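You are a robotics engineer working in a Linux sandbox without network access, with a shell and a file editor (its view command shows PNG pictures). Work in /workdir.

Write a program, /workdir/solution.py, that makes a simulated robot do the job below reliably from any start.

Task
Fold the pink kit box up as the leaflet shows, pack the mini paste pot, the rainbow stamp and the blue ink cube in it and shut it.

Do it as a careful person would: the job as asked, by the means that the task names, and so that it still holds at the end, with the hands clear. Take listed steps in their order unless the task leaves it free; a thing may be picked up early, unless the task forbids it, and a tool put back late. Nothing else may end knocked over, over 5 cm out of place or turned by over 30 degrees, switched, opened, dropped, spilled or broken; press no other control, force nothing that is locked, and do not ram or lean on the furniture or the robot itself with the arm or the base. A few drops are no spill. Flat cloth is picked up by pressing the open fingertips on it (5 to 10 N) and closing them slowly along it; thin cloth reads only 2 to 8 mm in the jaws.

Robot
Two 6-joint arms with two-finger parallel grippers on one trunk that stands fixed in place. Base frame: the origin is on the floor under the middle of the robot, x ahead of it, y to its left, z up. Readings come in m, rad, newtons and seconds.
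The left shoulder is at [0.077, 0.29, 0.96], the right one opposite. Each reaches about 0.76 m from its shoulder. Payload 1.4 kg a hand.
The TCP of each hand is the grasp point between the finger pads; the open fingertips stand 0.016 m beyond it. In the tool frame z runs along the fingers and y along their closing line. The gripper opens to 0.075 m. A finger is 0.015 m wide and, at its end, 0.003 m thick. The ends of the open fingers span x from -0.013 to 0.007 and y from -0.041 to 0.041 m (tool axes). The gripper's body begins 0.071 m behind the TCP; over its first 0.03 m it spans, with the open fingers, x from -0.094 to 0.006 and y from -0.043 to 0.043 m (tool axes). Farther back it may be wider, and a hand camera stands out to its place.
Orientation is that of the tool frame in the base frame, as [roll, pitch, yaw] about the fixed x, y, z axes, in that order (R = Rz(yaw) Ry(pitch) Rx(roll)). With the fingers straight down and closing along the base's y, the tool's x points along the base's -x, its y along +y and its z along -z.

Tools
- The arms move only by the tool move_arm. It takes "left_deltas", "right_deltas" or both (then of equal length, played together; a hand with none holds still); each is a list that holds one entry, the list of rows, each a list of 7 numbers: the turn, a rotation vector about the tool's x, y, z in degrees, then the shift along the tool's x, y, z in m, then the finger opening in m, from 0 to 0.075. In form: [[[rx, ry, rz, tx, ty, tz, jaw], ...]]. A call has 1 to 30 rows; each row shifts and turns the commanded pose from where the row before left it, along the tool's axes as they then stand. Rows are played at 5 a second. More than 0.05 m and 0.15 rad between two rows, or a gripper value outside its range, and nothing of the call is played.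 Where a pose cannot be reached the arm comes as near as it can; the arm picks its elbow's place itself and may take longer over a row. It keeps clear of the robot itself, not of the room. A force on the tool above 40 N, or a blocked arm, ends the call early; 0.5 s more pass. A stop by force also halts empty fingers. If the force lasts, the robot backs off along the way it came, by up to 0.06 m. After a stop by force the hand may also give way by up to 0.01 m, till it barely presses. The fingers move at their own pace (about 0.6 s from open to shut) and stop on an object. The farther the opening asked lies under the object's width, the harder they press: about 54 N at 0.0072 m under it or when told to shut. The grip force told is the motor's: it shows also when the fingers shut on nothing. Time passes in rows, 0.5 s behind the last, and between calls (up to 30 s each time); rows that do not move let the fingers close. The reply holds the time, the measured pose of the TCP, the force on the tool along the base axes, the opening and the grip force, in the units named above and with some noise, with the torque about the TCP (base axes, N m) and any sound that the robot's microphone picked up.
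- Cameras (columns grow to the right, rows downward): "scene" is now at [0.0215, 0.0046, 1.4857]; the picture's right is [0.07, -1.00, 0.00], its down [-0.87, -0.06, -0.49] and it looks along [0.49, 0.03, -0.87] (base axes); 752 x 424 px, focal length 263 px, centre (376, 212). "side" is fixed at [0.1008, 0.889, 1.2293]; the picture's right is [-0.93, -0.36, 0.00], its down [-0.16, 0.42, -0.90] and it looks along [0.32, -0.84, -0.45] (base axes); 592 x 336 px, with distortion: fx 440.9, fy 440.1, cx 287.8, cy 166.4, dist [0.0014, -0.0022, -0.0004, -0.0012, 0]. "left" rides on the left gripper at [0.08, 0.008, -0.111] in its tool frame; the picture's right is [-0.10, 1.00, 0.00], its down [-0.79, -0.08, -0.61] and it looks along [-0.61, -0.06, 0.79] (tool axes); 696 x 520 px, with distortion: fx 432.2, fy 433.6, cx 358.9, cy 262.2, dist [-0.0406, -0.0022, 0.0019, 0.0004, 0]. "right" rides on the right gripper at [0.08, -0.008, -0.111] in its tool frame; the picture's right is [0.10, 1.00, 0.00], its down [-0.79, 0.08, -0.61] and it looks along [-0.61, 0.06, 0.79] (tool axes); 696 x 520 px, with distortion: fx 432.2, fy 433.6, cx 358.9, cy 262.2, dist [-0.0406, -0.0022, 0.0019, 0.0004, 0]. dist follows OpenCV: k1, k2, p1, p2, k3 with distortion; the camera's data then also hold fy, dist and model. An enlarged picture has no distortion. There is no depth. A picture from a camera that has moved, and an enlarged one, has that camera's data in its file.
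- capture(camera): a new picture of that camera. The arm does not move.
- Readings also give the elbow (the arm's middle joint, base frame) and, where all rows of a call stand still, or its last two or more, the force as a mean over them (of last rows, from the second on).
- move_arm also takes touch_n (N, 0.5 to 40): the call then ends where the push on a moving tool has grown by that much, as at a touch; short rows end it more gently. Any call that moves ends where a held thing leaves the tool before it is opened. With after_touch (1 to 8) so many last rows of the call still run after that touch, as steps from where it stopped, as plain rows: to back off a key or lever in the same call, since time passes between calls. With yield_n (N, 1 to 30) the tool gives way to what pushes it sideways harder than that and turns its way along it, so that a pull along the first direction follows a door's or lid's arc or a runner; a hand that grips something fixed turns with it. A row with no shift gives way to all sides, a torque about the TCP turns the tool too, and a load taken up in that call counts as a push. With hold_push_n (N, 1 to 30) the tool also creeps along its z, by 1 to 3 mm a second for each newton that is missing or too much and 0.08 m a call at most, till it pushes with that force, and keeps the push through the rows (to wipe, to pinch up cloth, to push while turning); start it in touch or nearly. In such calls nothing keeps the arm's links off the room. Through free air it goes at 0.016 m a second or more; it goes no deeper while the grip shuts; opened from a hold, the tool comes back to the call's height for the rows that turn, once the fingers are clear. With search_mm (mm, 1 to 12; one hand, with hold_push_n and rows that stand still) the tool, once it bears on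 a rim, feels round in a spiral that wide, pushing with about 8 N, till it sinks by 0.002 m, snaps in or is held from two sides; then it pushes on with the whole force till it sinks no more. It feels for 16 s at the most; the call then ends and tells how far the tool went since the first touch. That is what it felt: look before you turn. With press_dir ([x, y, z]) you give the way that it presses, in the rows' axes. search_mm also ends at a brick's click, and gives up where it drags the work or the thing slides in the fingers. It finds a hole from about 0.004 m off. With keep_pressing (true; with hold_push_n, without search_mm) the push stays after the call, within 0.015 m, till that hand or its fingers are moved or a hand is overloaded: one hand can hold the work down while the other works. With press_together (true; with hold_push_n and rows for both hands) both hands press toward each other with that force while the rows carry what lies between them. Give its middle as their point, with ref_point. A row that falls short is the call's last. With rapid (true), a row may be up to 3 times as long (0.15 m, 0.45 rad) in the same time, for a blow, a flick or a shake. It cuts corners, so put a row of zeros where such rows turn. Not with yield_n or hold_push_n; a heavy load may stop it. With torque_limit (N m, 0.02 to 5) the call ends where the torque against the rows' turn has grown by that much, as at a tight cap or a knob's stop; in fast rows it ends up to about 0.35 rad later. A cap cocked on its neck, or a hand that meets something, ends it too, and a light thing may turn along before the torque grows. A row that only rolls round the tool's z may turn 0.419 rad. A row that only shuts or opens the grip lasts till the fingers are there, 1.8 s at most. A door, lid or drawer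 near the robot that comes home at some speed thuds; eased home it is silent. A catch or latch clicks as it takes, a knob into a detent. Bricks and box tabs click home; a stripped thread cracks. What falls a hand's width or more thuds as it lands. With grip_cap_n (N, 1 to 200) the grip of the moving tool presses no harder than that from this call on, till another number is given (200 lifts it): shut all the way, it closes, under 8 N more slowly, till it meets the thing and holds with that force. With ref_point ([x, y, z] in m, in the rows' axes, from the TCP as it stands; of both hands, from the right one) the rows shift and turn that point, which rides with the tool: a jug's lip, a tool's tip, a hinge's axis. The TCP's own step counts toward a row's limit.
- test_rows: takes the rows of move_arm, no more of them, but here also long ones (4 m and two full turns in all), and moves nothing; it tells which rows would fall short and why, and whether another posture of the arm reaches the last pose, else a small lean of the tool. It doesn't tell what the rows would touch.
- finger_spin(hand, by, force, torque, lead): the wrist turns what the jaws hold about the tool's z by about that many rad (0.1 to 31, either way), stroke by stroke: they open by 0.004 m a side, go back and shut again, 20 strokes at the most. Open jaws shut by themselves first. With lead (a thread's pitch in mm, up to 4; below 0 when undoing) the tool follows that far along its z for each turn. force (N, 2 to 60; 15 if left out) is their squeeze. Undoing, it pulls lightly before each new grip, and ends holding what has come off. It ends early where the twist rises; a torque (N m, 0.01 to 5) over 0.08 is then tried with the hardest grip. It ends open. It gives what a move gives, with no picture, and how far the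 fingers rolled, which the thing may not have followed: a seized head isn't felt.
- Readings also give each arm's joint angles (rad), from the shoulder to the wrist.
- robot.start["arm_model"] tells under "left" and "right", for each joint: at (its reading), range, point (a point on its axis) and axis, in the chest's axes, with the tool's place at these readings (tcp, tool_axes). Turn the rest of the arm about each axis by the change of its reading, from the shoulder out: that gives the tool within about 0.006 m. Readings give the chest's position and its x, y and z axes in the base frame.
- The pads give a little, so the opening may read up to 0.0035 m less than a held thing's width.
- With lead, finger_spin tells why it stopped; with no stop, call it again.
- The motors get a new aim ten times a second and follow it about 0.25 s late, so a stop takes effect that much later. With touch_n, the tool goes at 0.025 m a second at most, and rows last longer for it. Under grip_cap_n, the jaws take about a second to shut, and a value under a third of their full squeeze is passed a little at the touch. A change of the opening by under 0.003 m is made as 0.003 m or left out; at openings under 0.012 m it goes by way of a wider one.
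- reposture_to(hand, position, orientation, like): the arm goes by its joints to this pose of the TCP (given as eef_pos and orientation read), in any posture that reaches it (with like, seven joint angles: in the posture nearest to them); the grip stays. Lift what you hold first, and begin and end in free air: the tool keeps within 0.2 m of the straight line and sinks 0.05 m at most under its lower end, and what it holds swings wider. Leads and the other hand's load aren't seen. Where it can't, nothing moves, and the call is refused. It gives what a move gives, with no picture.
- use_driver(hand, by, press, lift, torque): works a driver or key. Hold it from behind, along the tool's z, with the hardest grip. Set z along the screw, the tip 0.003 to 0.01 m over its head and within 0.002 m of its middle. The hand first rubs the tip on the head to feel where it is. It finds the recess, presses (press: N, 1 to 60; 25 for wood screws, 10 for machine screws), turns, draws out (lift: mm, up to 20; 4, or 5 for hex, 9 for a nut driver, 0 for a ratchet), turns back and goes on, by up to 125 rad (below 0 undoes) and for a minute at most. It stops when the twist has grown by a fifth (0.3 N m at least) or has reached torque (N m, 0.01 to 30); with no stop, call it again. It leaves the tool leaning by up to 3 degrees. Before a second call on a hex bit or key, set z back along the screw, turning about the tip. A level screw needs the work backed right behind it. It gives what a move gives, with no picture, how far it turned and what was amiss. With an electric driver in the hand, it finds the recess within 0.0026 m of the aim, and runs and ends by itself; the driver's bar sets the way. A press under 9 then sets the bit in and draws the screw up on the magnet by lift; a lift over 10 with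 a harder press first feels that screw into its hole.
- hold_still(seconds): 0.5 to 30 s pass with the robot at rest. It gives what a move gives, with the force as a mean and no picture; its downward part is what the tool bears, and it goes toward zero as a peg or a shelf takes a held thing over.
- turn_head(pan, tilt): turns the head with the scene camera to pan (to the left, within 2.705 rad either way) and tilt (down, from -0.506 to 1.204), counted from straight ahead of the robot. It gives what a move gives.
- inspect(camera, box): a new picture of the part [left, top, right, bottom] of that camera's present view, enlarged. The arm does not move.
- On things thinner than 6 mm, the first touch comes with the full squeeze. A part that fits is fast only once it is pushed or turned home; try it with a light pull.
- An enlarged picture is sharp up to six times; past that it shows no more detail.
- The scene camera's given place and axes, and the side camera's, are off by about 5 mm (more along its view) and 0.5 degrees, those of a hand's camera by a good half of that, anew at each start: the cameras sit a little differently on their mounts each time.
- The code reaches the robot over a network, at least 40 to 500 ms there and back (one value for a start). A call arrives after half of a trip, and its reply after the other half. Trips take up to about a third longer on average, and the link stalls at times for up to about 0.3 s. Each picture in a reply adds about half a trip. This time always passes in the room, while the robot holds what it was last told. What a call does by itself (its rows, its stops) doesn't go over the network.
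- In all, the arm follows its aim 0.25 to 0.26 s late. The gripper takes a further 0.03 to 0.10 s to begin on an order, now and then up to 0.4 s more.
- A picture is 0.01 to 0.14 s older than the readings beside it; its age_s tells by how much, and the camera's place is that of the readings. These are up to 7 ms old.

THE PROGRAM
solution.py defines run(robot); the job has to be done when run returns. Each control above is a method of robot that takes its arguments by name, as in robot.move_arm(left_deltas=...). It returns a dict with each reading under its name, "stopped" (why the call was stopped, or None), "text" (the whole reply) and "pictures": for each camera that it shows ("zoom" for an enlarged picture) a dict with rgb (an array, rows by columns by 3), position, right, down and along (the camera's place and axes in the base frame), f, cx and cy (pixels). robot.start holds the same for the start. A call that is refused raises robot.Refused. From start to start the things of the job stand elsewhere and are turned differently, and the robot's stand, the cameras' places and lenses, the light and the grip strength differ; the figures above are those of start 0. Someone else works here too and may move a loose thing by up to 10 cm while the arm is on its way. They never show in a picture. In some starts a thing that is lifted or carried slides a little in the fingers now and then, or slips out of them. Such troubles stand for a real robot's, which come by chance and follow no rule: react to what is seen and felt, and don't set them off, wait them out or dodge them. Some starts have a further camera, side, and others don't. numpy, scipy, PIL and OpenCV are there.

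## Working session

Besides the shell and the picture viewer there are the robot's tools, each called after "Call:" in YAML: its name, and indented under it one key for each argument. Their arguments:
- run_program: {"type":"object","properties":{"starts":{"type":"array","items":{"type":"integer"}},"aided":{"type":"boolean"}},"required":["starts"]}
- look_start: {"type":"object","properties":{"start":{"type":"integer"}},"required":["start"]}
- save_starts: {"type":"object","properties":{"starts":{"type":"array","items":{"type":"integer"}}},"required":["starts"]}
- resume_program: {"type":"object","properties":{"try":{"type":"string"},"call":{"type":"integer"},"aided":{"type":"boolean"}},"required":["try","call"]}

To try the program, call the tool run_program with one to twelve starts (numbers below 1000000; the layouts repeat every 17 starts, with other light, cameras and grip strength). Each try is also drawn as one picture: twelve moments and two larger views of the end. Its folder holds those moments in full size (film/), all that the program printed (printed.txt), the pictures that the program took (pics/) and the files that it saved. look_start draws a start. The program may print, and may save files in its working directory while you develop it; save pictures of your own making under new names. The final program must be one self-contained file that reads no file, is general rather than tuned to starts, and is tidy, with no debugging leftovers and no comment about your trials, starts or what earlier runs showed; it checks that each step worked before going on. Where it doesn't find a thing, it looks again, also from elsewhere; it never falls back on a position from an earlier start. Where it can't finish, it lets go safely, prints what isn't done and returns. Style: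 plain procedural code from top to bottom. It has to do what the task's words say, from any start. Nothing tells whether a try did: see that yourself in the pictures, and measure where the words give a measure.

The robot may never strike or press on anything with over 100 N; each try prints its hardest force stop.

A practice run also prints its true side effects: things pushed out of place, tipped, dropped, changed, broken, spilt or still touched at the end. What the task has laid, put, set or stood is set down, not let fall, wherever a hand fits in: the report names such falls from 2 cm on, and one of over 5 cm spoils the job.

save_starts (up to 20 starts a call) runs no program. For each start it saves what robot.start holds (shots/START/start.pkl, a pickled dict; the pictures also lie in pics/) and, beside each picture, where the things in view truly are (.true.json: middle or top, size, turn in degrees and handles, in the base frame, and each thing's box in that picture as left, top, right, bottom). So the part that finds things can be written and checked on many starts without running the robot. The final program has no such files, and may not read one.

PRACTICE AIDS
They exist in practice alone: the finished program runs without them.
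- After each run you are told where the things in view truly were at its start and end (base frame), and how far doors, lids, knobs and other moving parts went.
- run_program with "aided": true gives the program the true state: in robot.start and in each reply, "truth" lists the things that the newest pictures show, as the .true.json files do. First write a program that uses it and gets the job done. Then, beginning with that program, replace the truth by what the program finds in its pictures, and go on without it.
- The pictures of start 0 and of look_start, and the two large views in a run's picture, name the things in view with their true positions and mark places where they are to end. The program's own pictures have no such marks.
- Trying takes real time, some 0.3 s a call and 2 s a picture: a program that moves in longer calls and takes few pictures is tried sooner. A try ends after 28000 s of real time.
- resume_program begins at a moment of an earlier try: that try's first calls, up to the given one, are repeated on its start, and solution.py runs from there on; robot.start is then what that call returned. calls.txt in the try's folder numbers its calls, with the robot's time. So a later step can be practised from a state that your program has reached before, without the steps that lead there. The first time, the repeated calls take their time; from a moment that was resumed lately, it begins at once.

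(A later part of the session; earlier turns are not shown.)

```bash
cd /workdir; cat dev/core.py dev/ctl.py
```

```text
import numpy as np, cv2
from scipy.optimize import least_squares
from scipy.spatial.distance import cdist
from scipy.spatial.transform import Rotation
H = ('left', 'right')
S = {}
X, Y, Z = np.eye(3)
DOWN = np.diag([-1., 1, -1])
class Trouble(Exception):
    """A step did not go as it should."""
# ---- poses (all of these take one or many) ---------------------------------------------
inv = np.linalg.inv
def unit(v):
    return v / np.maximum(1e-9, np.linalg.norm(v, axis=-1, keepdims=True))
def dot(a, b):
    return (a * b).sum(-1, keepdims=True)
def grid(*axes):
    return [a.ravel() for a in np.meshgrid(*[np.array(a, float) for a in axes])]
def turns(axis, deg):
    """Rotation matrices about one axis."""
    K = np.cross(np.eye(3), unit(np.array(axis, float))); t = np.radians(deg)[..., None, None]
    return np.eye(3) + np.sin(t) * K + (1 - np.cos(t)) * (K @ K)
def poses(R, p, at=(0, 0, 0)):
    """Poses with the rotations R whose own point `at` lies on p."""
    p = p - (R @ np.array(at, float)[..., None])[..., 0]; G = np.zeros(p.shape[:-1] + (4, 4))
    G[..., :3, :3] = R; G[..., :3, 3] = p; G[..., 3, 3] = 1
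    return G
def tf(M, P):
    """Points under a pose."""
    P = np.asarray(P, float)
    return M[..., :3, :3] @ P + M[..., :3, 3] if P.ndim == 1 else P @ np.swapaxes(M[..., :3, :3], -1, -2) + M[..., None, :3, 3]
def rv(M):
    return Rotation.from_matrix(M[..., :3, :3]).as_rotvec()
def Rv(v):
    return Rotation.from_rotvec(v).as_matrix()
def nudge(x):
    """Poses from rotation vectors and shifts."""
    return poses(Rv(x[..., :3]), x[..., 3:6])
def moved(G, d):
    return poses(G[..., :3, :3], G[..., :3, 3] + d)
def backed(G, d):
    """Poses of a tool drawn back along its fingers."""
    return moved(G, -d * G[..., :3, 2])
def between(A, B, t, at=(0, 0, 0)):
    return poses(A[:3, :3] @ Rv(rv(inv(A) @ B) * t), tf(A, at) * (1 - t) + tf(B, at) * t, at)
def apart(A, B, at=(0, 0, 0)):
    """How far two poses differ: metres and degrees."""
    return np.linalg.norm(tf(A, at) - tf(B, at)), np.degrees(np.linalg.norm(rv(inv(A) @ B)))
# ---- the arms' kinematics ------------------------------------------------------------------
JOINTS = [0, 1, 3, 4, 5, 6]
TIP = np.array([0.001, 0, 0.016])
WRIST = np.array([-0.044, 0, -0.166])
def make_arm(start, h):
    m = start['arm_model'][h]; chest = np.array(start['chest position'])
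    a = dict(at=np.array(m['at'])[JOINTS], range=np.array(m['range'])[JOINTS], point=np.array(m['point'])[JOINTS] + chest, axis=unit(np.array(m['axis'])[JOINTS]),
             tool=poses(Rv(rv(np.array(m['tool_axes']).T)), m['tcp'] + chest), screw=np.zeros((6, 4, 4)), error=np.zeros(18))
    a['screw'][:, :3, :3] = np.cross(np.eye(3), a['axis'][:, None]); a['screw'][:, :3, 3] = np.cross(a['point'], a['axis'])
    angles, _, axes = arm_angles(a, a['tool']); a['sign'] = np.sign(dot(axes, a['axis'])[:, 0]); a['zero'] = a['at'] - a['sign'] * angles
    a['safe'] = a['range'] + np.outer([0, 0, 0, 0, 1, 0], [0.15, -0.15]); a['safe'][2, 0] = a['zero'][2] + 0.3
    return a
def chain(a, q):
    """The tool's pose for the joint angles q, a point on each joint's axis, and the axes."""
    t = (np.asarray(q) - a['at'])[..., None, None]; M = np.eye(4) + np.sin(t) * a['screw'] + (1 - np.cos(t)) * (a['screw'] @ a['screw'])
    for i in range(1, 6): M[..., i, :, :] = M[..., i - 1, :, :] @ M[..., i, :, :]
    return M[..., 5, :, :] @ a['tool'], np.einsum('...ij,...j', M[..., :3, :3], a['point']) + M[..., :3, 3], np.einsum('...ij,...j', M[..., :3, :3], a['axis'])
def fk(a, q):
    return chain(a, q)[0]
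def ik(a, G, q):
    """Joint angles near q that put the tool at G."""
    for _ in range(30):
        M, P, A = chain(a, q); e = np.r_[G[:3, 3] - M[:3, 3], 0.2 * rv(G @ inv(M))]
        if np.linalg.norm(e) < 2e-5: break
        J = np.c_[np.cross(A, M[:3, 3] - P), 0.2 * A].T; d = np.linalg.solve(J.T @ J + 1e-5 * np.eye(6), J.T @ e)
        q = q + d * min(1, 0.5 / np.abs(d).max())
    return q
def arm_angles(a, G):
    """Plain geometric angles that put the tool at the poses G, the arm's joint centres, and its axes."""
    W = tf(G, WRIST); x, z = G[..., :3, 0], G[..., :3, 2]; base = a['point'][0]
    psi = np.arctan2(W[..., 1] - base[1], W[..., 0] - base[0]); u = np.stack([np.cos(psi), np.sin(psi), 0 * psi], -1); n = np.cross(Z, u)
    pitch = np.arctan2((z * u).sum(-1), z[..., 2]) % (2 * np.pi) - np.pi / 2
    e = np.cos(pitch)[..., None] * u - np.sin(pitch)[..., None] * Z; across = np.cross(e, n)
    shoulder = np.r_[base[:2], a['point'][1][2]] + 0.02 * u; J4 = W - 0.0742 * e; d = J4 - shoulder
    L1, L2 = np.linalg.norm(np.diff(a['point'][1:4], axis=0), axis=1); D = np.linalg.norm(d, axis=-1); dip = np.arctan2(-d[..., 2], (d * u).sum(-1))
    upper = dip - np.arccos(np.clip((L1 ** 2 + D ** 2 - L2 ** 2) / (2 * L1 * D), -1, 1)); lower = dip + np.arccos(np.clip((L2 ** 2 + D ** 2 - L1 ** 2) / (2 * L2 * D), -1, 1))
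    elbow = shoulder + L1 * (np.cos(upper)[..., None] * u - np.sin(upper)[..., None] * Z)
    angles = np.stack([psi, upper, lower - upper, pitch - lower, np.arcsin(np.clip((z * n).sum(-1), -1, 1)), np.arctan2((x * np.cross(z, across)).sum(-1), (x * across).sum(-1))], -1)
    return angles, np.stack([shoulder, elbow, J4, J4 + 0.05 * across, W + 0.05 * across, W], -2), np.stack([Z + 0 * u, n, n, n, across, z], -2)
def misread(a, q, error=None):
    """How far the joints truly stand from the readings q: by an offset each, and as if the arm's foot were a little displaced."""
    error = a['error'] if error is None else error; _, P, A = chain(a, q)
    J = np.swapaxes(np.concatenate([A, np.cross(A, a['point'][0] - P)], -1), -1, -2)
    d = np.linalg.solve(J + 1e-9 * np.eye(6), np.broadcast_to(error[6:12, None], J.shape[:-1] + (1,)))[..., 0]
    return error[:6] + d * 0.15 / np.maximum(0.15, np.abs(d).max(-1, keepdims=True))
def as_read(a, q, rounds=6):
    """The readings at which the joints truly stand at q."""
    read = q - a['error'][:6]
    for _ in range(rounds): read = q - misread(a, read)
    return read
def margin(a, q, limits='range'):
    """How far the joints stay from their limits, both truly and by their readings."""
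    inside = lambda q: np.minimum(q - a[limits][:, 0], a[limits][:, 1] - q).min(-1); room = np.array(inside(q)); k = room > 0
    room[k] = np.minimum(room[k], inside(as_read(a, q[k], 1)))
    return room
def postures(h, G):
    """Joint angles for poses of a hand."""
    a = S['arm'][h]; middle = a['range'].mean(1)
    return (a['sign'] * arm_angles(a, G)[0] + a['zero'] - middle + np.pi) % (2 * np.pi) - np.pi + middle
def room(h, G):
    return margin(S['arm'][h], postures(h, G), 'safe')
def other(h):
    return 'left' if h == 'right' else 'right'
# ---- driving the soft arms ---------------------------------------------------------------
BAND = np.radians([0.28, 1.0, 0.75, 0.6, 0.5, 0.45])  # how far friction keeps each joint from its command
PLAY = np.radians([0.11, 0.06, 0.03, 0.04, 0.06, 0.03])
FLEX = np.radians([0, 0.045, 0.03, 0.25, 0.4, 0])
STIFF = np.array([75, 75, 75, 11, 10, 8.])
def sag(a, q):
    """How far the links hang from their motors under their own weight."""
    M, P, A = chain(a, q); middles = np.array([*(P[1:4] + P[2:5]) / 2, P[5], tf(M, [-0.04, 0, -0.09])]); weights = np.array([14.4, 9.6, 4.6, 3.9, 6.9])
    torque = np.array([0] + [np.cross(weights[j - 1:] @ (middles[j - 1:] - P[j]), -Z) @ A[j] for j in range(1, 6)])
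    return FLEX * torque + np.radians([0, 0, 0, 0.1, 0.07, 0.1]) * np.tanh(torque / 0.08)
def setup(robot):
    S.update(robot=robot, arm={h: make_arm(robot.start, h) for h in H}, held={}, things={}, heard='')
    take(robot.start, H)
    for h, a in S['arm'].items(): a.update(up=BAND + PLAY, down=-BAND - PLAY, jaw=min(0.075, robot.start[h + '_finger_gap']))
def take(reply, stopped=()):
    """Take in a reply's readings; the hands that were stopped are now told to stay where they are."""
    S['r'] = reply
    for h, a in S['arm'].items():
        G = poses(Rotation.from_euler('xyz', reply[h + '_orientation']).as_matrix(), np.array(reply[h + '_eef_pos']))
        a['read'] = ik(a, G, np.array(reply[h + '_joint angles'])[JOINTS])
        if h in stopped: a['sent'] = a['read']
        q = a['read'] + misread(a, a['read']); a['cmd'] = a['sent'] + misread(a, a['sent']); a['sag'] = sag(a, q)
        a['give'] = a['sag'] - PLAY * np.clip(2 * (a['cmd'] - q) / BAND, -1, 1); a['q'] = q + a['give']
        if h in stopped: a.update(aim=a['q'], push=np.zeros(3))
def call(control, **arguments):
    """Use one of the robot's controls, and note the sounds in its reply."""
    try: reply = getattr(S['robot'], control)(**arguments)
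    except S['robot'].Refused as refusal: raise Trouble(refusal)
    S['heard'] += ' '.join(line for line in reply['text'].split('\n') if 'heard' in line); logcall(control, reply)
    return reply
def dwell(seconds):
    take(call('hold_still', seconds=seconds))
def here(h):
    return fk(S['arm'][h], S['arm'][h]['q'])
def aim(h):
    return fk(S['arm'][h], S['arm'][h]['aim'])
def miss(h):
    return tf(here(h), TIP) - tf(aim(h), TIP)
def lag(a):
    return a['cmd'] + a['sag'] - a['q']
def gap(h):
    return S['r'][h + '_finger_gap']
def play(rows, **options):
    """Play rows of six joint readings and an opening for each hand."""
    while len(next(iter(rows.values()))):
        deltas = {}
        for h, r in rows.items():
            a = S['arm'][h]; G = fk(a, np.vstack([a['sent'], r[:30, :6]])); D = inv(G[:-1]) @ G[1:]
            deltas[h + '_deltas'] = [np.c_[np.degrees(rv(D)), D[:, :3, 3], np.clip(r[:30, 6], 0, 0.075)].tolist()]
        reply = call('move_arm', **deltas, **options); why = str(reply['stopped'] or ''); short = [line for line in reply['text'].split('\n') if 'out of reach' in line]
        for h, r in rows.items(): S['arm'][h].update(sent=r[:30][-1, :6], jaw=r[:30][-1, 6])
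        if 'left the tool' in why:
            for h in rows: S['arm'][h]['sent'] = ik(S['arm'][h], poses(Rotation.from_euler('xyz', reply[h + '_orientation']).as_matrix(), np.array(reply[h + '_eef_pos'])), S['arm'][h]['read'])
            take(reply); rows = {h: r[int(why.split('row ')[1].split()[0]) - 1:] for h, r in rows.items()}
        elif why or short: take(reply, rows); raise Trouble(why + ' '.join(short))
        else: take(reply); rows = {h: r[30:] for h, r in rows.items()}
def send(commands, **options):
    """Send lists of (joint command, opening) to the hands, cut into rows that are short enough."""
    n = max(len(c) for c in commands.values()); rows = {}; cuts = np.ones(n, int)
    for h, c in commands.items():
        a = S['arm'][h]; c = c + c[-1:] * (n - len(c)); read = np.clip(as_read(a, np.array([q for q, _ in c])), a['range'][:, 0] + 0.004, a['range'][:, 1] - 0.004)
        rows[h] = np.vstack([a['sent'], read]); G = fk(a, rows[h]); D = inv(G[:-1]) @ G[1:]
        cuts = np.maximum(cuts, np.maximum(np.linalg.norm(D[:, :3, 3], axis=1) / 0.045, np.linalg.norm(rv(D), axis=1) / 0.135).astype(int) + 1)
    for h, r in rows.items():
        jaws = [jaw for _, jaw in commands[h]]
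        rows[h] = np.array([np.r_[r[k] + (r[k + 1] - r[k]) * (i + 1) / cuts[k], jaws[min(k, len(jaws) - 1)]] for k in range(n) for i in range(cuts[k])])
    play(rows, **options)
def grip(h, opening, newton=None):
    send({h: [(S['arm'][h]['cmd'], opening)]}, **({} if newton is None else {'grip_cap_n': newton}))
def tip_jacobian(a, q):
    M, P, A = chain(a, q)
    return np.cross(A, tf(M, TIP) - P).T
def lead(a, path, push):
    """Joint commands for a joint path, led by the lag from friction and by the push to be exerted (one for the end, or one for each point)."""
    middle, half = (a['up'] + a['down']) / 2, (a['up'] - a['down']) / 2; push = np.array(push, float); out = []
    drag, last = (a['drag'], a['aim']) if a['push'].any() else (np.clip((lag(a) - middle) / half, -1, 1), a['q'])
    if push.ndim == 1: push = [a['push'] + (push - a['push']) * min(1, (k + 1) / min(3, len(path))) for k in range(len(path))]
    for q, force in zip(path, push):
        drag = np.clip(drag + (q - last) / (0.12 * half), -1, 1); last = q
        out.append(q - sag(a, q) + middle + drag * half + force @ tip_jacobian(a, q) / STIFF)
    a.update(push=np.array(force), drag=drag, aim=path[-1])
    return out
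def run_joints(paths, jaws={}, push={}):
    send({h: list(zip(lead(S['arm'][h], p, push.get(h, [0, 0, 0])), np.broadcast_to(jaws.get(h, S['arm'][h]['jaw']), len(p)))) for h, p in paths.items()})
def swing(h, stops, jaw):
    """Go through free air by way of these joint angles, and learn from it how far each joint lags."""
    a = S['arm'][h]; path = joint_path([a['aim']] + list(stops)); run_joints({h: list(path)}, {h: jaw})
    d = path[-1] - path[max(0, len(path) - 3)]; e = np.clip(lag(a), -2.5 * BAND, 2.5 * BAND)
    a['up'] = a['up'] + 0.25 * (e - a['up']) * (d > BAND); a['down'] = a['down'] + 0.25 * (e - a['down']) * (d < -BAND)
    short = np.maximum(0, BAND - (a['up'] - a['down'])) / 2; a['up'] = a['up'] + short; a['down'] = a['down'] - short
def joint_path(stops, step=0.08):
    return np.vstack([np.vstack([np.linspace(a, b, int(np.abs(b - a).max() / step) + 2)[1:], b]) for a, b in zip(stops[:-1], stops[1:])])[:-1]
def line(step=0.01, turn=5, jaws={}, push={}, **ways):
    """Straight moves of the fingertips through poses; both hands keep in step from pose to pose."""
    ways = {h: [aim(h)] + (w if isinstance(w, list) else [w]) for h, w in ways.items()}
    n = max(len(w) for w in ways.values()); ways = {h: w + w[-1:] * (n - len(w)) for h, w in ways.items()}
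    cuts = [max(1, *[int(np.ceil(max(np.array(apart(w[k - 1], w[k], TIP)) / [step, turn]) - 1e-6)) for w in ways.values()]) for k in range(1, n)]; paths = {}
    for h, w in ways.items():
        a = S['arm'][h]; G = np.array([between(w[k], w[k + 1], i / cut, TIP) for k, cut in enumerate(cuts) for i in range(1, cut + 1)]); path = [a['aim']]
        for g in G: path.append(ik(a, g, path[-1]))
        paths[h] = np.array(path[1:])
        if np.abs(fk(a, paths[h]) - G).max() > 0.003 or margin(a, paths[h]).min() < min(0, margin(a, a['aim']) - 0.005): raise Trouble('the %s hand cannot reach so far' % h)
    run_joints(paths, jaws, push)
FEW_JOINTS = [[0], [1], [2], [3], [4], [0, 1], [0, 2], [0, 3], [1, 4], [2, 4], [3, 4], [1, 2], [1, 3], [2, 3], [0, 1, 2], [0, 1, 3], [0, 2, 3], [1, 2, 4], [1, 3, 4], [2, 3, 4]]
def settle(h, within=0.0008):
    """Bring the fingertip onto its aim, moving as few joints as will do."""
    a = S['arm'][h]
    for _ in range(6):
        if np.linalg.norm(miss(h)) < within: break
        J = tip_jacobian(a, a['q']); e = a['aim'] - a['q']; tries = []
        for k in FEW_JOINTS:
            d = np.zeros(6); d[k] = np.linalg.solve(J[:, k].T @ J[:, k] + 0.0009 * np.eye(len(k)), 0.0009 * e[k] - miss(h) @ J[:, k])
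            tries.append((np.sum((J @ d + miss(h)) ** 2) + 0.0009 * np.sum((d - e) ** 2) + np.sum((0.14 * BAND[k] * J[:, k]) ** 2), d))
        d = min(tries, key=lambda t: t[0])[1]; now = lag(a)
        send({h: [(a['q'] - a['sag'] + d + np.select([d > 0, d < 0], [np.maximum(now, 0.9 * a['up']), np.minimum(now, 0.9 * a['down'])], 0.6 * now), a['jaw'])]})
```

```bash
cd /workdir; cat dev/geo.py dev/see.py dev/cal.py dev/vt.py
```

```text
# ---- the box: panels in the flat blank's frame (x across, y toward the lid) ------
CARD = 0.0015
def both(half):
    return half + [(-x, y) for x, y in half[::-1]]
PANELS = {'floor': (None, (0, 0), (0, 1), both([(.081, -.0845), (.081, .0845)])),
          'front wall': ('floor', (0, -.0845), (0, -1), both([(.082, -.1366), (.082, -.0845)])),
          'wall top': ('front wall', (0, -.1366), (0, -1), both([(.079, -.1413), (.079, -.1366)])),
          'inner wall': ('wall top', (0, -.1413), (0, -1), both([(.076, -.1918), (.0788, -.1413)])),
          'back wall': ('floor', (0, .0845), (0, 1), both([(.082, .0845), (.082, .1369)])),
          'lid': ('back wall', (0, .1369), (0, 1), both([(.0775, .1369), (.0775, .299)])),
          'flap': ('lid', (0, .299), (0, 1), both([(.073, .299), (.0615, .3422)]))}
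for s, w in ((-1, 'left '), (1, 'right ')):
    for name, parent, at, out, shape in (
            ('side', 'floor', (.081, 0), (s, 0), [(.081, -.0826), (.1332, -.0826), (.1332, .0826), (.081, .0826)]),
            ('front ear', w + 'side', (.1075, -.0822), (0, -1), [(.0832, -.1418), (.1215, -.1418), (.1318, -.1218), (.1318, -.0822), (.0832, -.0822)]),
            ('back ear', w + 'side', (.1075, .0822), (0, 1), [(.0832, .0822), (.1318, .0822), (.1318, .119), (.1215, .139), (.0832, .139)]),
            ('lid wing', 'lid', (.0775, .218), (s, 0), [(.0775, .141), (.087, .1432), (.0955, .149), (.1045, .161), (.1222, .19), (.1222, .2758), (.0775, .2932)])):
        PANELS[w + name] = (parent, (s * at[0], at[1]), out, [(s * x, y) for x, y in shape][::s])
def fold(name, deg):
    """The turn of a panel about its crease, in its parent's flat frame."""
    at = np.r_[PANELS[name][1], CARD / 2]
    return poses(turns(np.cross(np.r_[PANELS[name][2], 0], Z), deg), at, at)
def frames(B, ang):
    F = {'floor': B}
    for name, panel in list(PANELS.items())[1:]:
        F[name] = F[panel[0]] @ fold(name, ang[name])
    return F
def samples(shape):
    c = np.array(shape); pts = [a + (b - a) * t for a, b in zip(c, np.roll(c, 1, 0)) for t in np.arange(0, 1, 0.009 / np.linalg.norm(b - a))]
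    pts += [(x, y) for x in np.arange(c[:, 0].min() + 0.01, c[:, 0].max(), 0.013) for y in np.arange(c[:, 1].min() + 0.01, c[:, 1].max(), 0.013)
            if cv2.pointPolygonTest(np.float32(c), (x, y), True) > 0.004]
    return np.c_[pts, np.full(len(pts), CARD / 2)]
DOTS = {name: samples(panel[3]) for name, panel in PANELS.items()}
POT = 'mini paste pot'
SIZES = {POT: (0.04, 0.04, 0.028), 'rainbow stamp': (0.045, 0.035, 0.022), 'blue ink cube': (0.035, 0.035, 0.02)}
def rim(name):
    """The outline of a thing's foot."""
    return (turns(Z, np.arange(0, 360, 22.5)) @ X)[:, :2] * 0.02 if name == POT else np.array(both([(0.5, -0.5), (0.5, 0.5)])) * SIZES[name][:2]
DOTS.update({name: np.vstack([samples(rim(name)) + z * size[2] * Z for z in (0.4, 1)]) for name, size in SIZES.items()})
def cloud(skip=(), B=None, ang={}):
    """Points on the box (with some angles changed, some panels left out) and on the loose things."""
    F = {**frames(S['B'] if B is None else B, {**S['ang'], **ang}), **S['things']}
    return np.vstack([tf(F[n], DOTS[n]) for n in F if n not in skip] + [[0, 0, 0]])
# ---- clearance ---------------------------------------------------------------------
def hand_distance(P, jaw):
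    """Distance (never too great) from points in the tool's frame to the gripper."""
    x, y, z = P[..., 0], np.abs(P[..., 1]), P[..., 2]; v = y - jaw / 2
    back = np.minimum(-0.729 * (x + 0.004) + 0.684 * (z - 0.016), -0.353 * (x + 0.05) + 0.936 * (z + 0.033))
    wide = np.linalg.norm(np.maximum(0, [x - 0.006, np.maximum(z - 0.016, -0.071 - z), np.maximum(-v, 0.94 * (v - np.interp(z, [-0.057, -0.013, 0.016], [0.022, 0.006, 0.003])))]), axis=0)
    finger = np.maximum(wide, np.maximum(back, -0.095 - x))
    plate = np.linalg.norm(np.maximum(0, [np.abs(x + 0.044) - 0.05, y - 0.045, np.abs(z + 0.079) - 0.009]), axis=0)
    motor = np.linalg.norm([x + 0.044, y, np.maximum(0, np.abs(z + 0.145) - 0.04)], axis=0) - 0.031
    camera = np.linalg.norm([np.maximum(0, np.abs(x - 0.03) - 0.06), y, z + 0.122], axis=0) - np.interp(x, [0.05, 0.08], [0.016, 0.024])
    return np.minimum(np.minimum(finger, plate), np.minimum(motor, camera))
def hand_gap(G, jaw, P):
    return hand_distance((P - G[..., None, :3, 3]) @ G[..., :3, :3], jaw).min(-1)
HAND = np.vstack([np.linspace(a, b, 5) for s in (1, -1) for a, b in (([0.003, 0, 0.013, 0.004], [0.003, s * 0.022, -0.06, 0.004]), ([-0.003, 0, 0.013, 0.004], [-0.09, s * 0.022, -0.06, 0.004]),
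                                                                     ([-0.085, s * 0.034, -0.08, 0.01], [-0.003, s * 0.034, -0.08, 0.01]))] +
                 [np.linspace([-0.044, 0, -0.1, 0.029], [-0.044, 0, -0.19, 0.029], 5), [[0.0895, 0, -0.122, 0.018], [0.05, 0, -0.122, 0.012], [0.015, 0, -0.122, 0.014]]])
SPREAD = np.outer(np.repeat([0.5, 0, -0.5, 0], [10, 5, 10, 13]), [0, 1, 0, 0])
TIPS = [0, 5, 15, 20]
def arm_balls(h, G, jaw):
    """Balls (x, y, z, radius) that cover a hand, then its arm."""
    b = HAND + SPREAD * np.asarray(jaw)[..., None, None]; centres = arm_angles(S['arm'][h], G)[1]; out = [np.concatenate([b[..., :3] @ np.swapaxes(G[..., :3, :3], -1, -2) + G[..., None, :3, 3], np.broadcast_to(HAND[:, 3:], G.shape[:-2] + (len(HAND), 1))], -1)]
    for i, n, r in ((0, 3, 0.055), (1, 6, 0.042), (2, 1, 0.04), (3, 2, 0.038), (4, 1, 0.036)):
        c = centres[..., i, None, :] + (centres[..., i + 1, None, :] - centres[..., i, None, :]) * (np.arange(1, n + 1) / n)[:, None]
        out.append(np.concatenate([c, np.full(c.shape[:-1] + (1,), r)], -1))
    return np.concatenate(out, -2)
def swept(h, G, jaw):
    return arm_balls(h, G, jaw).reshape(-1, 4)
def room_gap(h, G, b):
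    """Clearance of an arm's balls from the robot's beam (truly, and as the robot reckons), the table and what stands round the board."""
    r = b[..., 3]; u, v, z = np.moveaxis(tf(inv(S['board']), b[..., :3]), -1, 0)
    off = ((fk(S['arm'][h], as_read(S['arm'][h], postures(h, G), 1)) - G) @ [0, 0, -0.07, 1])[..., None, :]
    beam = np.minimum(*[np.linalg.norm(np.maximum(0, [c[..., 0] - 0.15, c[..., 2] - 0.85, 0.798 - c[..., 2]]), axis=0) - r - m for c, m in ((b, 0.004), (b + off, 0.015))])
    leaflet = np.maximum(np.maximum(0.2 + 0.35 * z - u, z - 0.27), np.maximum(v - 0.32, -0.38 - v)) - r
    tins = np.maximum(np.maximum(0.42 - np.abs(v), z - 0.04), 0.02 - u) - r
    table = np.where(np.isin(np.arange(r.shape[-1]), TIPS), 1, z - r + 0.004)
    return np.minimum.reduce([beam, leaflet, tins, table, v + 0.6 - r]).min(-1)
def gaps(G, balls, jaw, near, rival):
    """Clearance of each pose of a motion from the points `near` (one set, or one for each pose) and from the other arm."""
    sets = near if isinstance(near, list) else [near] * len(G); out = []
    for g, b, P, jaw in zip(G, balls, sets, np.broadcast_to(jaw, len(G))):
        close = P[np.linalg.norm(P - tf(g, [-0.02, 0, -0.08]), axis=1) < 0.17]
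        out.append((min(hand_gap(g, jaw, close) if len(close) else 1, (cdist(b[-10:, :3], P[::3]) - b[-10:, 3:]).min()),
                    (cdist(b[:, :3], rival[:, :3]) - b[:, 3:] - rival[:, 3]).min() if len(rival) else 1))
    return np.array(out)
def best(h, G, jaw, cost=0, near=None, need=0.004, rival=None, tries=150):
    """Index and score of the best of the motions G (candidates by poses); the score is infinite if none will do."""
    q = postures(h, G); free = margin(S['arm'][h], q, 'safe').min(1); score = cost + 6 * np.maximum(0, 0.35 - free)
    ok = np.flatnonzero((free > 0.07) & (np.abs(np.diff(q, axis=1)).max((1, 2), initial=0) < 2) & np.isfinite(score))
    ok = ok[np.argsort(score[ok])[:1500]]; balls = arm_balls(h, G[ok], jaw); fixed = room_gap(h, G[ok], balls).min(1)
    score = score[ok] + 40 * np.maximum(0, 0.015 - fixed) + np.where(fixed < 0.003, np.inf, 0)
    near = cloud() if near is None else near; found = (0, np.inf)
    if rival is None: rival = swept(other(h), aim(other(h)), S['arm'][other(h)]['jaw'])
    for n, i in enumerate(np.argsort(score)):
        if score[i] >= found[1] or (n > tries and found[1] < np.inf): break
        clear, away = gaps(G[ok[i]], balls[i], jaw, near, rival).min(0)
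        total = score[i] + 100 * max(0, need + 0.008 - clear) + 40 * max(0, 0.05 - away)
        if clear >= need and away > 0.022 and total < found[1]: found = (ok[i], total)
    return found
def choose(what, h, G, *args, **kw):
    i, score = best(h, G, *args, **kw)
    if score == np.inf: raise Trouble('the %s hand finds no way to %s' % (h, what))
    note(what, h, '%.2f' % score)
    return i
def stances(most, step=12):
    """Rotations of a tool that leans up to `most` degrees from straight down, any way round; and their lean."""
    a, b, roll = grid(np.arange(-5, 6) * step, np.arange(-5, 6) * step, np.arange(0, 360, 30)); lean = np.hypot(a, b); k = lean <= most
    return Rv(np.radians(np.c_[a, b, 0 * a][k])) @ turns(Z, roll[k]) @ DOWN, lean[k]
# ---- seeing the box ---------------------------------------------------------------------
HINGES = list(PANELS)[1:]
STEP = 7
def border(name):
    """Points along a panel's free edges and its own crease, and the way out from each."""
    c = np.array(PANELS[name][3]); P, out = [], []
    for a, b in zip(c, np.roll(c, 1, 0)):
        t = np.arange(0.003, np.linalg.norm(b - a) - 0.002, 0.005); d = unit(b - a); n = np.array([d[1], -d[0]])
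        P += list(a + t[:, None] * d); out += [n * np.sign(n @ (a - c.mean(0)))] * len(t)
    children = [np.float32(panel[3]) for panel in PANELS.values() if panel[0] == name]
    k = [all(cv2.pointPolygonTest(child, tuple(p), True) < -0.001 for child in children) for p in P]; P, out = np.array(P)[k], np.array(out)[k]
    P[:, 1] -= 0.002 * (P[:, 1] < -0.191) * (np.abs(np.abs(P[:, 0]) - 0.0452) < 0.017)
    return np.c_[P, np.full(len(P), CARD / 2)], np.c_[out, np.zeros(len(P))]
BORDERS = {name: border(name) for name in HINGES}
CORNERS = {name: np.array([(*c, CARD / 2) for c in panel[3]]) for name, panel in PANELS.items()}
def pixels(v, P):
    return P[..., :2] / np.maximum(P[..., 2:], 0.02) * v['f'] + v['centre']
def sample(image, uv):
    """A picture's values at many places; zero outside it."""
    n = uv[..., 0].size; flat = np.zeros((n // 1024 * 1024 + 1024, 2), np.float32); flat[:n] = uv.reshape(-1, 2)
    return cv2.remap(image, flat.reshape(-1, 1024, 2), None, cv2.INTER_LINEAR).reshape(len(flat), -1)[:n].reshape(uv.shape[:-1] + image.shape[2:])
def robot_hides(M, rays):
    """Which rays of the camera at M may meet a hand, an arm or the beam."""
    rays = rays @ M[:3, :3].T; hands = [(inv(here(h)), gap(h)) for h in H]
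    balls = np.vstack([swept(h, here(h), 0)[-13:] for h in H]); t = np.full(len(rays), 0.04); hit = np.zeros(len(rays), bool); live = np.arange(len(rays))
    for _ in range(24):
        P = M[:3, 3] + t[live, None] * rays[live]; beam = np.linalg.norm(np.maximum(0, [P[:, 0] - 0.15, P[:, 2] - 0.85, 0.8 - P[:, 2]]), axis=0)
        d = np.minimum.reduce([hand_distance(tf(G, P), jaw) for G, jaw in hands] + [(cdist(P, balls[:, :3]) - balls[:, 3]).min(1) - 0.004, beam - 0.008])
        met = d < 0.001 + 0.005 * t[live]; hit[live[met]] = True; t[live] += d; live = live[~met & (P[:, 2] > 0.72)]
    return hit
def prepare(camera, picture, M):
    """A picture without distortion, taken from the pose M, with maps of what is pink, of its edges, and of what may be hidden."""
    f = picture['f']; K = np.array([[f, 0, picture['cx']], [0, picture.get('fy', f), picture['cy']], [0, 0, 1.]]); plain = K.copy(); plain[1, 1] = f
    rgb = cv2.undistort(picture['rgb'], K, np.array(picture.get('dist', [0.] * 5)), None, plain).astype(np.float32) * S['balance'][camera]
    rgb = cv2.GaussianBlur(rgb, (0, 0), 0.8); r, g, b = np.moveaxis(rgb, -1, 0); tint = (r + b) / 2 - g
    pink = ((tint > 0.085 * g + 4) & (r > b + 2) & (b > g) & (r > 62)).astype(np.uint8); inner = cv2.erode(cv2.morphologyEx(pink, cv2.MORPH_CLOSE, np.ones((7, 7))), np.ones((5, 5)))
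    slope = lambda image: [cv2.Sobel(image, cv2.CV_32F, *d) / 8 for d in ((1, 0), (0, 1))]
    height, width = g.shape; u, w = np.meshgrid(np.arange(STEP // 2, width, STEP), np.arange(STEP // 2, height, STEP))
    rays = unit(np.stack([u - K[0, 2], w - K[1, 2], f + 0 * u], -1).reshape(-1, 3)); hidden = robot_hides(M, rays)
    for name, thing in S['things'].items(): hidden |= np.linalg.norm(np.cross(rays, tf(inv(M) @ thing, [0, 0, 0.012])), axis=1) < 0.031
    free = cv2.erode(cv2.resize(1 - np.float32(hidden.reshape(u.shape)), None, None, STEP, STEP, cv2.INTER_NEAREST), np.ones((7, 7)), borderValue=0)
    down = rays @ M[:3, :3].T; reach = (M[2, 3] - S['board'][2, 3]) / np.maximum(1e-3, -down[:, 2]); ground = tf(inv(S['board']), M[:3, 3] + reach[:, None] * down)
    seen = pink[w, u].ravel() > 0; near = cv2.dilate(pink, np.ones((5, 5))); area = (np.minimum(reach, np.linalg.norm(M[:3, 3] - S['B'][:3, 3]) + 0.05) * 1000 * STEP / f) ** 2
    return dict(M=M, f=f, centre=K[:2, 2], rgb=rgb, camera=camera, free=free, rays=np.float32(rays), pink=pink,
                worth=np.float32(area * np.where(seen, (ground[:, 0] < 0.19) & (np.abs(ground[:, 1]) < 0.42), -0.7 * ~hidden)),
                slopes=np.dstack([s * near / 6 for s in slope(tint)] + [s * inner / 0.04 for s in slope(np.log(g + 10))]))
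def first_hit(F, P):
    """How many times as far as the points P the first panel lies on their rays; the panels' poses F and the points are in the camera's frame."""
    out = np.float32(99); P = np.float32(np.swapaxes(P, -1, -2))
    for name, M in F.items():
        V = tf(M, CORNERS[name]); sides = np.cross(V, np.roll(V, 1, -2)); sides *= np.sign(dot(sides, V.mean(-2, keepdims=True)))
        d = np.float32(np.concatenate([sides, (M[..., :3, 2] / (dot(M[..., :3, 2], V[..., 0, :]) + 1e-9))[..., None, :]], -2)) @ P
        out = np.where(d[..., :-1, :].min(-2) > 0, np.minimum(out, 1 / np.maximum(1e-6, d[..., -1, :])), out)
    return out
def edges(v, F, names, offsets):
    """For the borders of these panels: where they show, the way across, whether they stand free and in sight, and how much of an edge lies at each offset."""
    shape = np.broadcast_shapes(*[F[n].shape for n in names]); M = np.stack([np.broadcast_to(F[n], shape) for n in names], -3)
    M = M[..., np.repeat(range(len(names)), [len(BORDERS[n][0]) for n in names]), :3, :]; P, out = (np.vstack([BORDERS[n][i] for n in names]) for i in (0, 1))
    P, out, up = np.einsum('...ij,...j', M[..., :3], P) + M[..., 3], np.einsum('...ij,...j', M[..., :3], out), M[..., 2]
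    across = unit(np.cross(np.cross(out, up), P)); across *= np.sign(dot(across, out)); n = unit(across[..., :2])
    uv = pixels(v, P + across * np.abs(dot(across, up)) * CARD / 2); beyond = first_hit(F, P + 0.0025 * across)
    shown = ((beyond - 1) * P[..., 2] > 0.008) & (sample(v['free'], uv) > 0.5) & (P[..., 2] > 0.05)
    g = sample(v['slopes'], uv[..., None, :] + n[..., None, :] * offsets[:, None]); g = g[..., 0::2] * n[..., None, :1] + g[..., 1::2] * n[..., None, 1:]
    return uv, n, shown, np.where(beyond[..., None] > 9, -g[..., 0], np.abs(g[..., 1])), beyond > 9
def agreement(views, B, ang, names=()):
    """How well states of the box explain the pictures, in square millimetres: by what is pink, and by the edges of the named panels."""
    total = 0; offsets = np.arange(-4.5, 5, 1.5)
    for v in views:
        F = frames(inv(v['M']) @ B, ang); total = total + (first_hit(F, v['rays']) < 9) @ v['worth']
        if names:
            _, _, shown, strength, _ = edges(v, F, names, offsets)
            total = total + 20 * (shown * ((np.minimum(1, strength) * np.exp(-offsets ** 2 / 40)).max(-1) - 0.4)).sum(-1)
    return total
def slide_to_fit(views, B, ang, most):
    """The place on the table where the box covers the pink best."""
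    x, y, yaw = grid(*[[0, -1, 1]] * 3)
    for step in 0.002 * 2 ** np.arange(int(np.log2(most / 0.002)), -1, -1):
        for _ in range(8):
            C = poses(turns(Z, 300 * step * yaw) @ B[:3, :3], B[:3, 3] + step * np.c_[x, y, 0 * x]); i = (agreement(views, C, ang) - 15 * (x * x + y * y + yaw * yaw)).argmax(); B = C[i]
            if i == 0: break
    return B
def below(name):
    return [name] + [n for child, panel in PANELS.items() if panel[0] == name for n in below(child)]
GROUPS = [(['back wall', 'lid'], 10), (['left side'], 4), (['right side'], 4), (['front wall', 'wall top', 'inner wall'], 18)] + [([n], 4) for n in HINGES if 'ear' in n or 'wing' in n or n == 'flap']
def scan_hinges(views, B, ang, expected, loose):
    """Try each hinge over its whole range; an angle far from the expected one needs good evidence."""
    ang = dict(ang)
    for group, step in GROUPS:
        if not set(group) & set(loose): continue
        most = 100 if len(group) > 1 else 125
        for axes in (lambda n: np.arange(0, most + 9, step), lambda n: ang[n] + np.arange(-2, 3) * step / 3)[:len(group)]:
            C = {n: np.r_[ang[n], expected[n], c] for n, c in zip(group, grid(*map(axes, group)))}
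            doubt = sum(np.minimum(0.4 * (C[n] - expected[n]) ** 2, 120 + 2 * np.abs(C[n] - expected[n])) for n in group)
            i = (agreement(views, B, {**ang, **C}, below(group[0])) - doubt).argmax(); ang.update({n: C[n][i] for n in group})
    return ang
def fit_edges(views, B, ang, expected, spread, reaches):
    """Fit the box's pose and angles, and each camera's pose, to the edges found within `reaches` pixels of where they should be.
    expected: pose and angles; spread: how far the pose, the angles and each camera may be off. The cameras' poses are changed in the views."""
    n = 6 + len(HINGES); D = inv(expected[0]) @ B; spread = np.maximum(1e-7, spread); home = [v['M'] for v in views]
    x = np.r_[rv(D), D[:3, 3], np.radians([ang[k] - expected[1][k] for k in HINGES]), np.zeros(6 * len(views))]
    unpack = lambda x: (expected[0] @ nudge(x), {**ang, **{k: expected[1][k] + np.degrees(x[..., 6 + j]) for j, k in enumerate(HINGES)}})
    for reach in reaches:
        offsets = np.arange(-reach - 1, reach + 1.1, 0.5); J, off, found = [], [], []
        for i, v in enumerate(views):
            own = np.r_[0:n, n + 6 * i:n + 6 * i + 6]; xs = x[own] + np.vstack([np.zeros(n + 6), 1e-5 * np.eye(n + 6)]); C, a = unpack(xs)
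            F = frames(inv(home[i] @ nudge(xs[:, n:])) @ C, a); _, across, shown, g, outer = edges(v, {k: M[0] for k, M in F.items()}, HINGES, offsets)
            uv = pixels(v, np.concatenate([tf(F[k], BORDERS[k][0]) for k in HINGES], 1))
            peak = (g[:, 2:-2] >= g[:, 1:-3]) & (g[:, 2:-2] >= g[:, 3:-1]); j = (peak * g[:, 2:-2] * np.exp(-(offsets[2:-2] / reach) ** 2)).argmax(1)
            top = np.take_along_axis(g, j[:, None] + np.arange(5), 1); k = shown & (top[:, 2] > 0.45) & peak.any(1); w = np.maximum(1e-6, top - 0.5 * top[:, 2:3])
            rows = np.zeros((k.sum(), len(x))); rows[:, own] = ((uv[1:] - uv[0]) * across).sum(-1).T[k] / 1e-5
            J.append(rows); off.append((offsets[j + 2] + w @ np.arange(-1, 1.1, 0.5) / w.sum(1))[k]); found.append((k, shown, (np.minimum(1, top[:, 2]) ** 2 * np.where(outer, 1, 0.3))[k]))
        J, off, sure = np.vstack(J), np.concatenate(off), np.concatenate([f[2] for f in found]); d = 0 * x; scale = max(0.6, reach / 4)
        for _ in range(6):
            w = sure / (1 + ((off - J @ d) / scale) ** 2) ** 2 / scale ** 2; A = J.T @ (J * w[:, None]) + np.diag(spread ** -2)
            d = np.linalg.solve(A, J.T @ (w * off) - x / spread ** 2)
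        x = x + d
    for i, v in enumerate(views): v['M'] = home[i] @ nudge(x[n + 6 * i:]); v['matched'] = found[i][0].sum(); v['dbg'] = found[i]
    B, ang = unpack(x)
    return B, {k: float(a) for k, a in ang.items()}, inv(A), off - J @ d
def camera_pose(picture):
    return poses(Rv(rv(np.array([picture['right'], picture['down'], picture['along']]).T)), np.array(picture['position']))
def white_balance(rgb):
    """Gains that make the table and the walls grey."""
    p = rgb.reshape(-1, 3).astype(np.float32); p = p[(p.min(1) > 110) & (p.max(1) < 250) & (np.ptp(p, axis=1) < 0.17 * p[:, 1])]
    return np.median(p[:, 1:2] / p, 0) if len(p) > 100 else np.ones(3, np.float32)
def eye(h):
    return here(h) @ S['arm'][h]['mount'] @ nudge(S['arm'][h]['error'][12:])
def hand_view(h):
    return prepare(h, call('capture', camera=h)['pictures'][h], eye(h))
def scene_view(P):
    """An enlarged picture of the part of the scene that holds the points P."""
    p = S['scene']; size = np.array(p['rgb'].shape[1::-1]); uv = pixels(dict(f=p['f'], centre=[p['cx'], p['cy']]), tf(inv(camera_pose(p)), P))
    low, high = uv.min(0) - 12, uv.max(0) + 12; half = np.clip(((high - low) / size).max(), 1 / 6, 1) * size / 2; middle = np.clip((low + high) / 2, half, size - half)
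    p = call('inspect', camera='scene', box=[int(v) for v in (*(middle - half), *(middle + half))])['pictures']['zoom']
    return prepare('scene', p, S['scene fix'] @ camera_pose(p))
def fit_box(views, loose=HINGES):
    """Measure the box's pose and the angles of its hinges."""
    B, ang = S['B'], S['ang']; cameras = np.concatenate([np.repeat([0.005, 0.0012] if v['camera'] in H else [0.0005, 0.0004], 3) for v in views]); homes = [v['M'] for v in views]
    hinges = np.radians([0 if n not in loose else 3 if n == 'wall top' else 8 for n in HINGES])
    if not S['held']: B = slide_to_fit(views, B, ang, 0.016)
    for reaches in ((8, 4), (4, 2)):
        ang = scan_hinges(views, B, ang, S['ang'], loose)
        for v, M in zip(views, homes): v['M'] = M
        B, new, cov, _ = fit_edges(views, B, ang, (B, ang), np.r_[0.02, 0.02, 0.05, 0.006, 0.006, 0.002, hinges, cameras], reaches)
        ang.update({n: new[n] for n, var in zip(HINGES, np.diag(cov)[6:]) if var < np.radians(4) ** 2})
    S['B'], S['ang'] = B, ang
# ---- calibration ---------------------------------------------------------------------------
FLAT = dict.fromkeys(PANELS, 0.)
def fit_camera(v, turn, shift, reaches):
    """Fit a camera's pose to the flat blank; gives the weights of that pose, or nothing if the blank is not well seen."""
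    _, _, cov, off = fit_edges([v], S['B'], FLAT, (S['B'], FLAT), np.r_[np.zeros(6 + len(HINGES)), [turn] * 3, [shift] * 3], reaches)
    if (np.abs(off) < 0.5).sum() < max(50, 0.7 * len(off)): return None
    return np.linalg.cholesky(inv(0.1 * cov[-6:, -6:] + np.diag(np.repeat([0.002, 0.0006], 3) ** 2))).T
def fit_arms(seen):
    """Find the arms' errors, and the blank's true place, from the poses in which the hand cameras saw it."""
    spread = np.r_[np.tile(np.r_[np.radians([0.6, 0.6, 0.6, 4, 2.5, 3, 0.4, 1, 0.4]), [0.025] * 3, [0.005] * 3, [0.003] * 3], 2), 0.008, 0.008, 0.008, 0.01]
    place = lambda x: S['first B'] @ nudge(np.r_[0, 0, x[36:]])
    def misfit(z):
        x = z * spread; out = [z]
        for error, (h, a) in zip((x[:18], x[18:36]), S['arm'].items()):
            G = poses(DOWN, np.array([0.35, a['point'][0, 1], 0.87])); q = postures(h, G)
            out.append((fk(a, q + misread(a, q, error)) - G)[:3, 3] / 0.003)
            if not seen[h]: continue
            read, give, M, W = map(np.array, zip(*seen[h]))
            E = inv(place(x) @ M) @ fk(a, read + misread(a, read, error) + give) @ a['mount'] @ nudge(error[12:])
            out.append(np.einsum('nij,nj->ni', W, np.c_[rv(E), E[:, :3, 3]]).ravel())
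        return np.concatenate(out)
    fit = least_squares(misfit, np.zeros(40), loss='soft_l1', f_scale=2, max_nfev=25); x = fit.x * spread; D = place(x) @ inv(S['B'])
    for name in ('B', 'board', 'scene fix'): S[name] = D @ S[name]
    for name, thing in S['things'].items(): S['things'][name] = D @ thing
    for error, a in zip((x[:18], x[18:36]), S['arm'].values()): a['error'] = error
    take(S['r'])
    for a in S['arm'].values(): a['aim'] = a['q']
    return np.abs(fit.fun[40:]).mean()
import sys,time,pickle; sys.path.insert(0,'/workdir/dev')
import numpy as np; np.set_printoptions(precision=4, suppress=True, linewidth=200)
for n in 'core ctl geo see cal things'.split(): exec(compile(open('/workdir/dev/%s.py'%n).read(),n,'exec'))
import dumps, shots, cam, glob
class Fake:
    def __init__(self,s): self.start=shots.start(s)
def pose(r,h): return poses(Rotation.from_euler('xyz',r[h+'_orientation']).as_matrix(),np.array(r[h+'_eef_pos']))
def boot(s):
    S.clear(); setup(Fake(s)); st=S['robot'].start; S['balance']={c:white_balance(st['pictures'][c]['rgb']) for c in ('scene',)+H}; S['scene fix']=np.eye(4); S['scene']=st['pictures']['scene']
    for h in H: S['arm'][h]['mount']=inv(pose(st,h))@camera_pose(st['pictures'][h])
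def truth_of(s):
    t=shots.truth(s); b=t['pink kit box']; S['B']=poses(turns(Z,b['yaw']),np.r_[b['centre'][:2],.738]); b=t['black project board']; S['board']=poses(turns(Z,b['yaw']+90),np.r_[b['centre'][:2],.738]); S['ang']=dict(FLAT)
    S['things']={n:poses(turns(Z,t[n]['yaw']),np.array(t[n]['centre'])-SIZES[n][2]/2*Z) for n in SIZES if n in t}
def open_dump(name,fix=None):
    d=dumps.dump(name); s=int(name.split('/')[-1][1:].split('_')[0]); boot(s); err=pickle.load(open('/workdir/data/errs.pkl','rb'))[s]; vs=[]
    S.update(board=d['board'],B=d['prior'][0],ang=dict(d['prior'][1]),things=dict(d['prior'][2]),held=d['prior'][3],r={h+'_finger_gap':d['pics'][0]['gap'][h] for h in H})
    for h,a in S['arm'].items(): a['error']=err[h]; q=d['pics'][0]['q'][h]; a['q']=q+misread(a,q)
    return d,[prepare(p['camera'],p,eye(p['camera']) if p['camera'] in H else (np.eye(4) if fix is None else fix)@camera_pose(p)) for p in d['pics']]
def draw(v,B,ang,scale=1):
    im=np.ascontiguousarray(np.clip(v['rgb'],0,255).astype(np.uint8)[:,:,::-1]); h,w=im.shape[:2]; im[...,0][cv2.copyMakeBorder(v['free'],0,9,0,9,0)[:h,:w]<.5]=110
    uv,n,shown,g,_=edges(v,frames(inv(v['M'])@B,ang),HINGES,np.arange(-1,1.1,.5))
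    for p,s,q in zip(uv,shown,g.max(1)):
        if s: cv2.circle(im,tuple(np.round(p*16).astype(int)),20,(0,255,0) if q>.45 else (0,0,255),-1,cv2.LINE_AA,4)
    return im
short=lambda n:''.join(w[0] for w in n.split()) if n!='flap' else 'flap'
```

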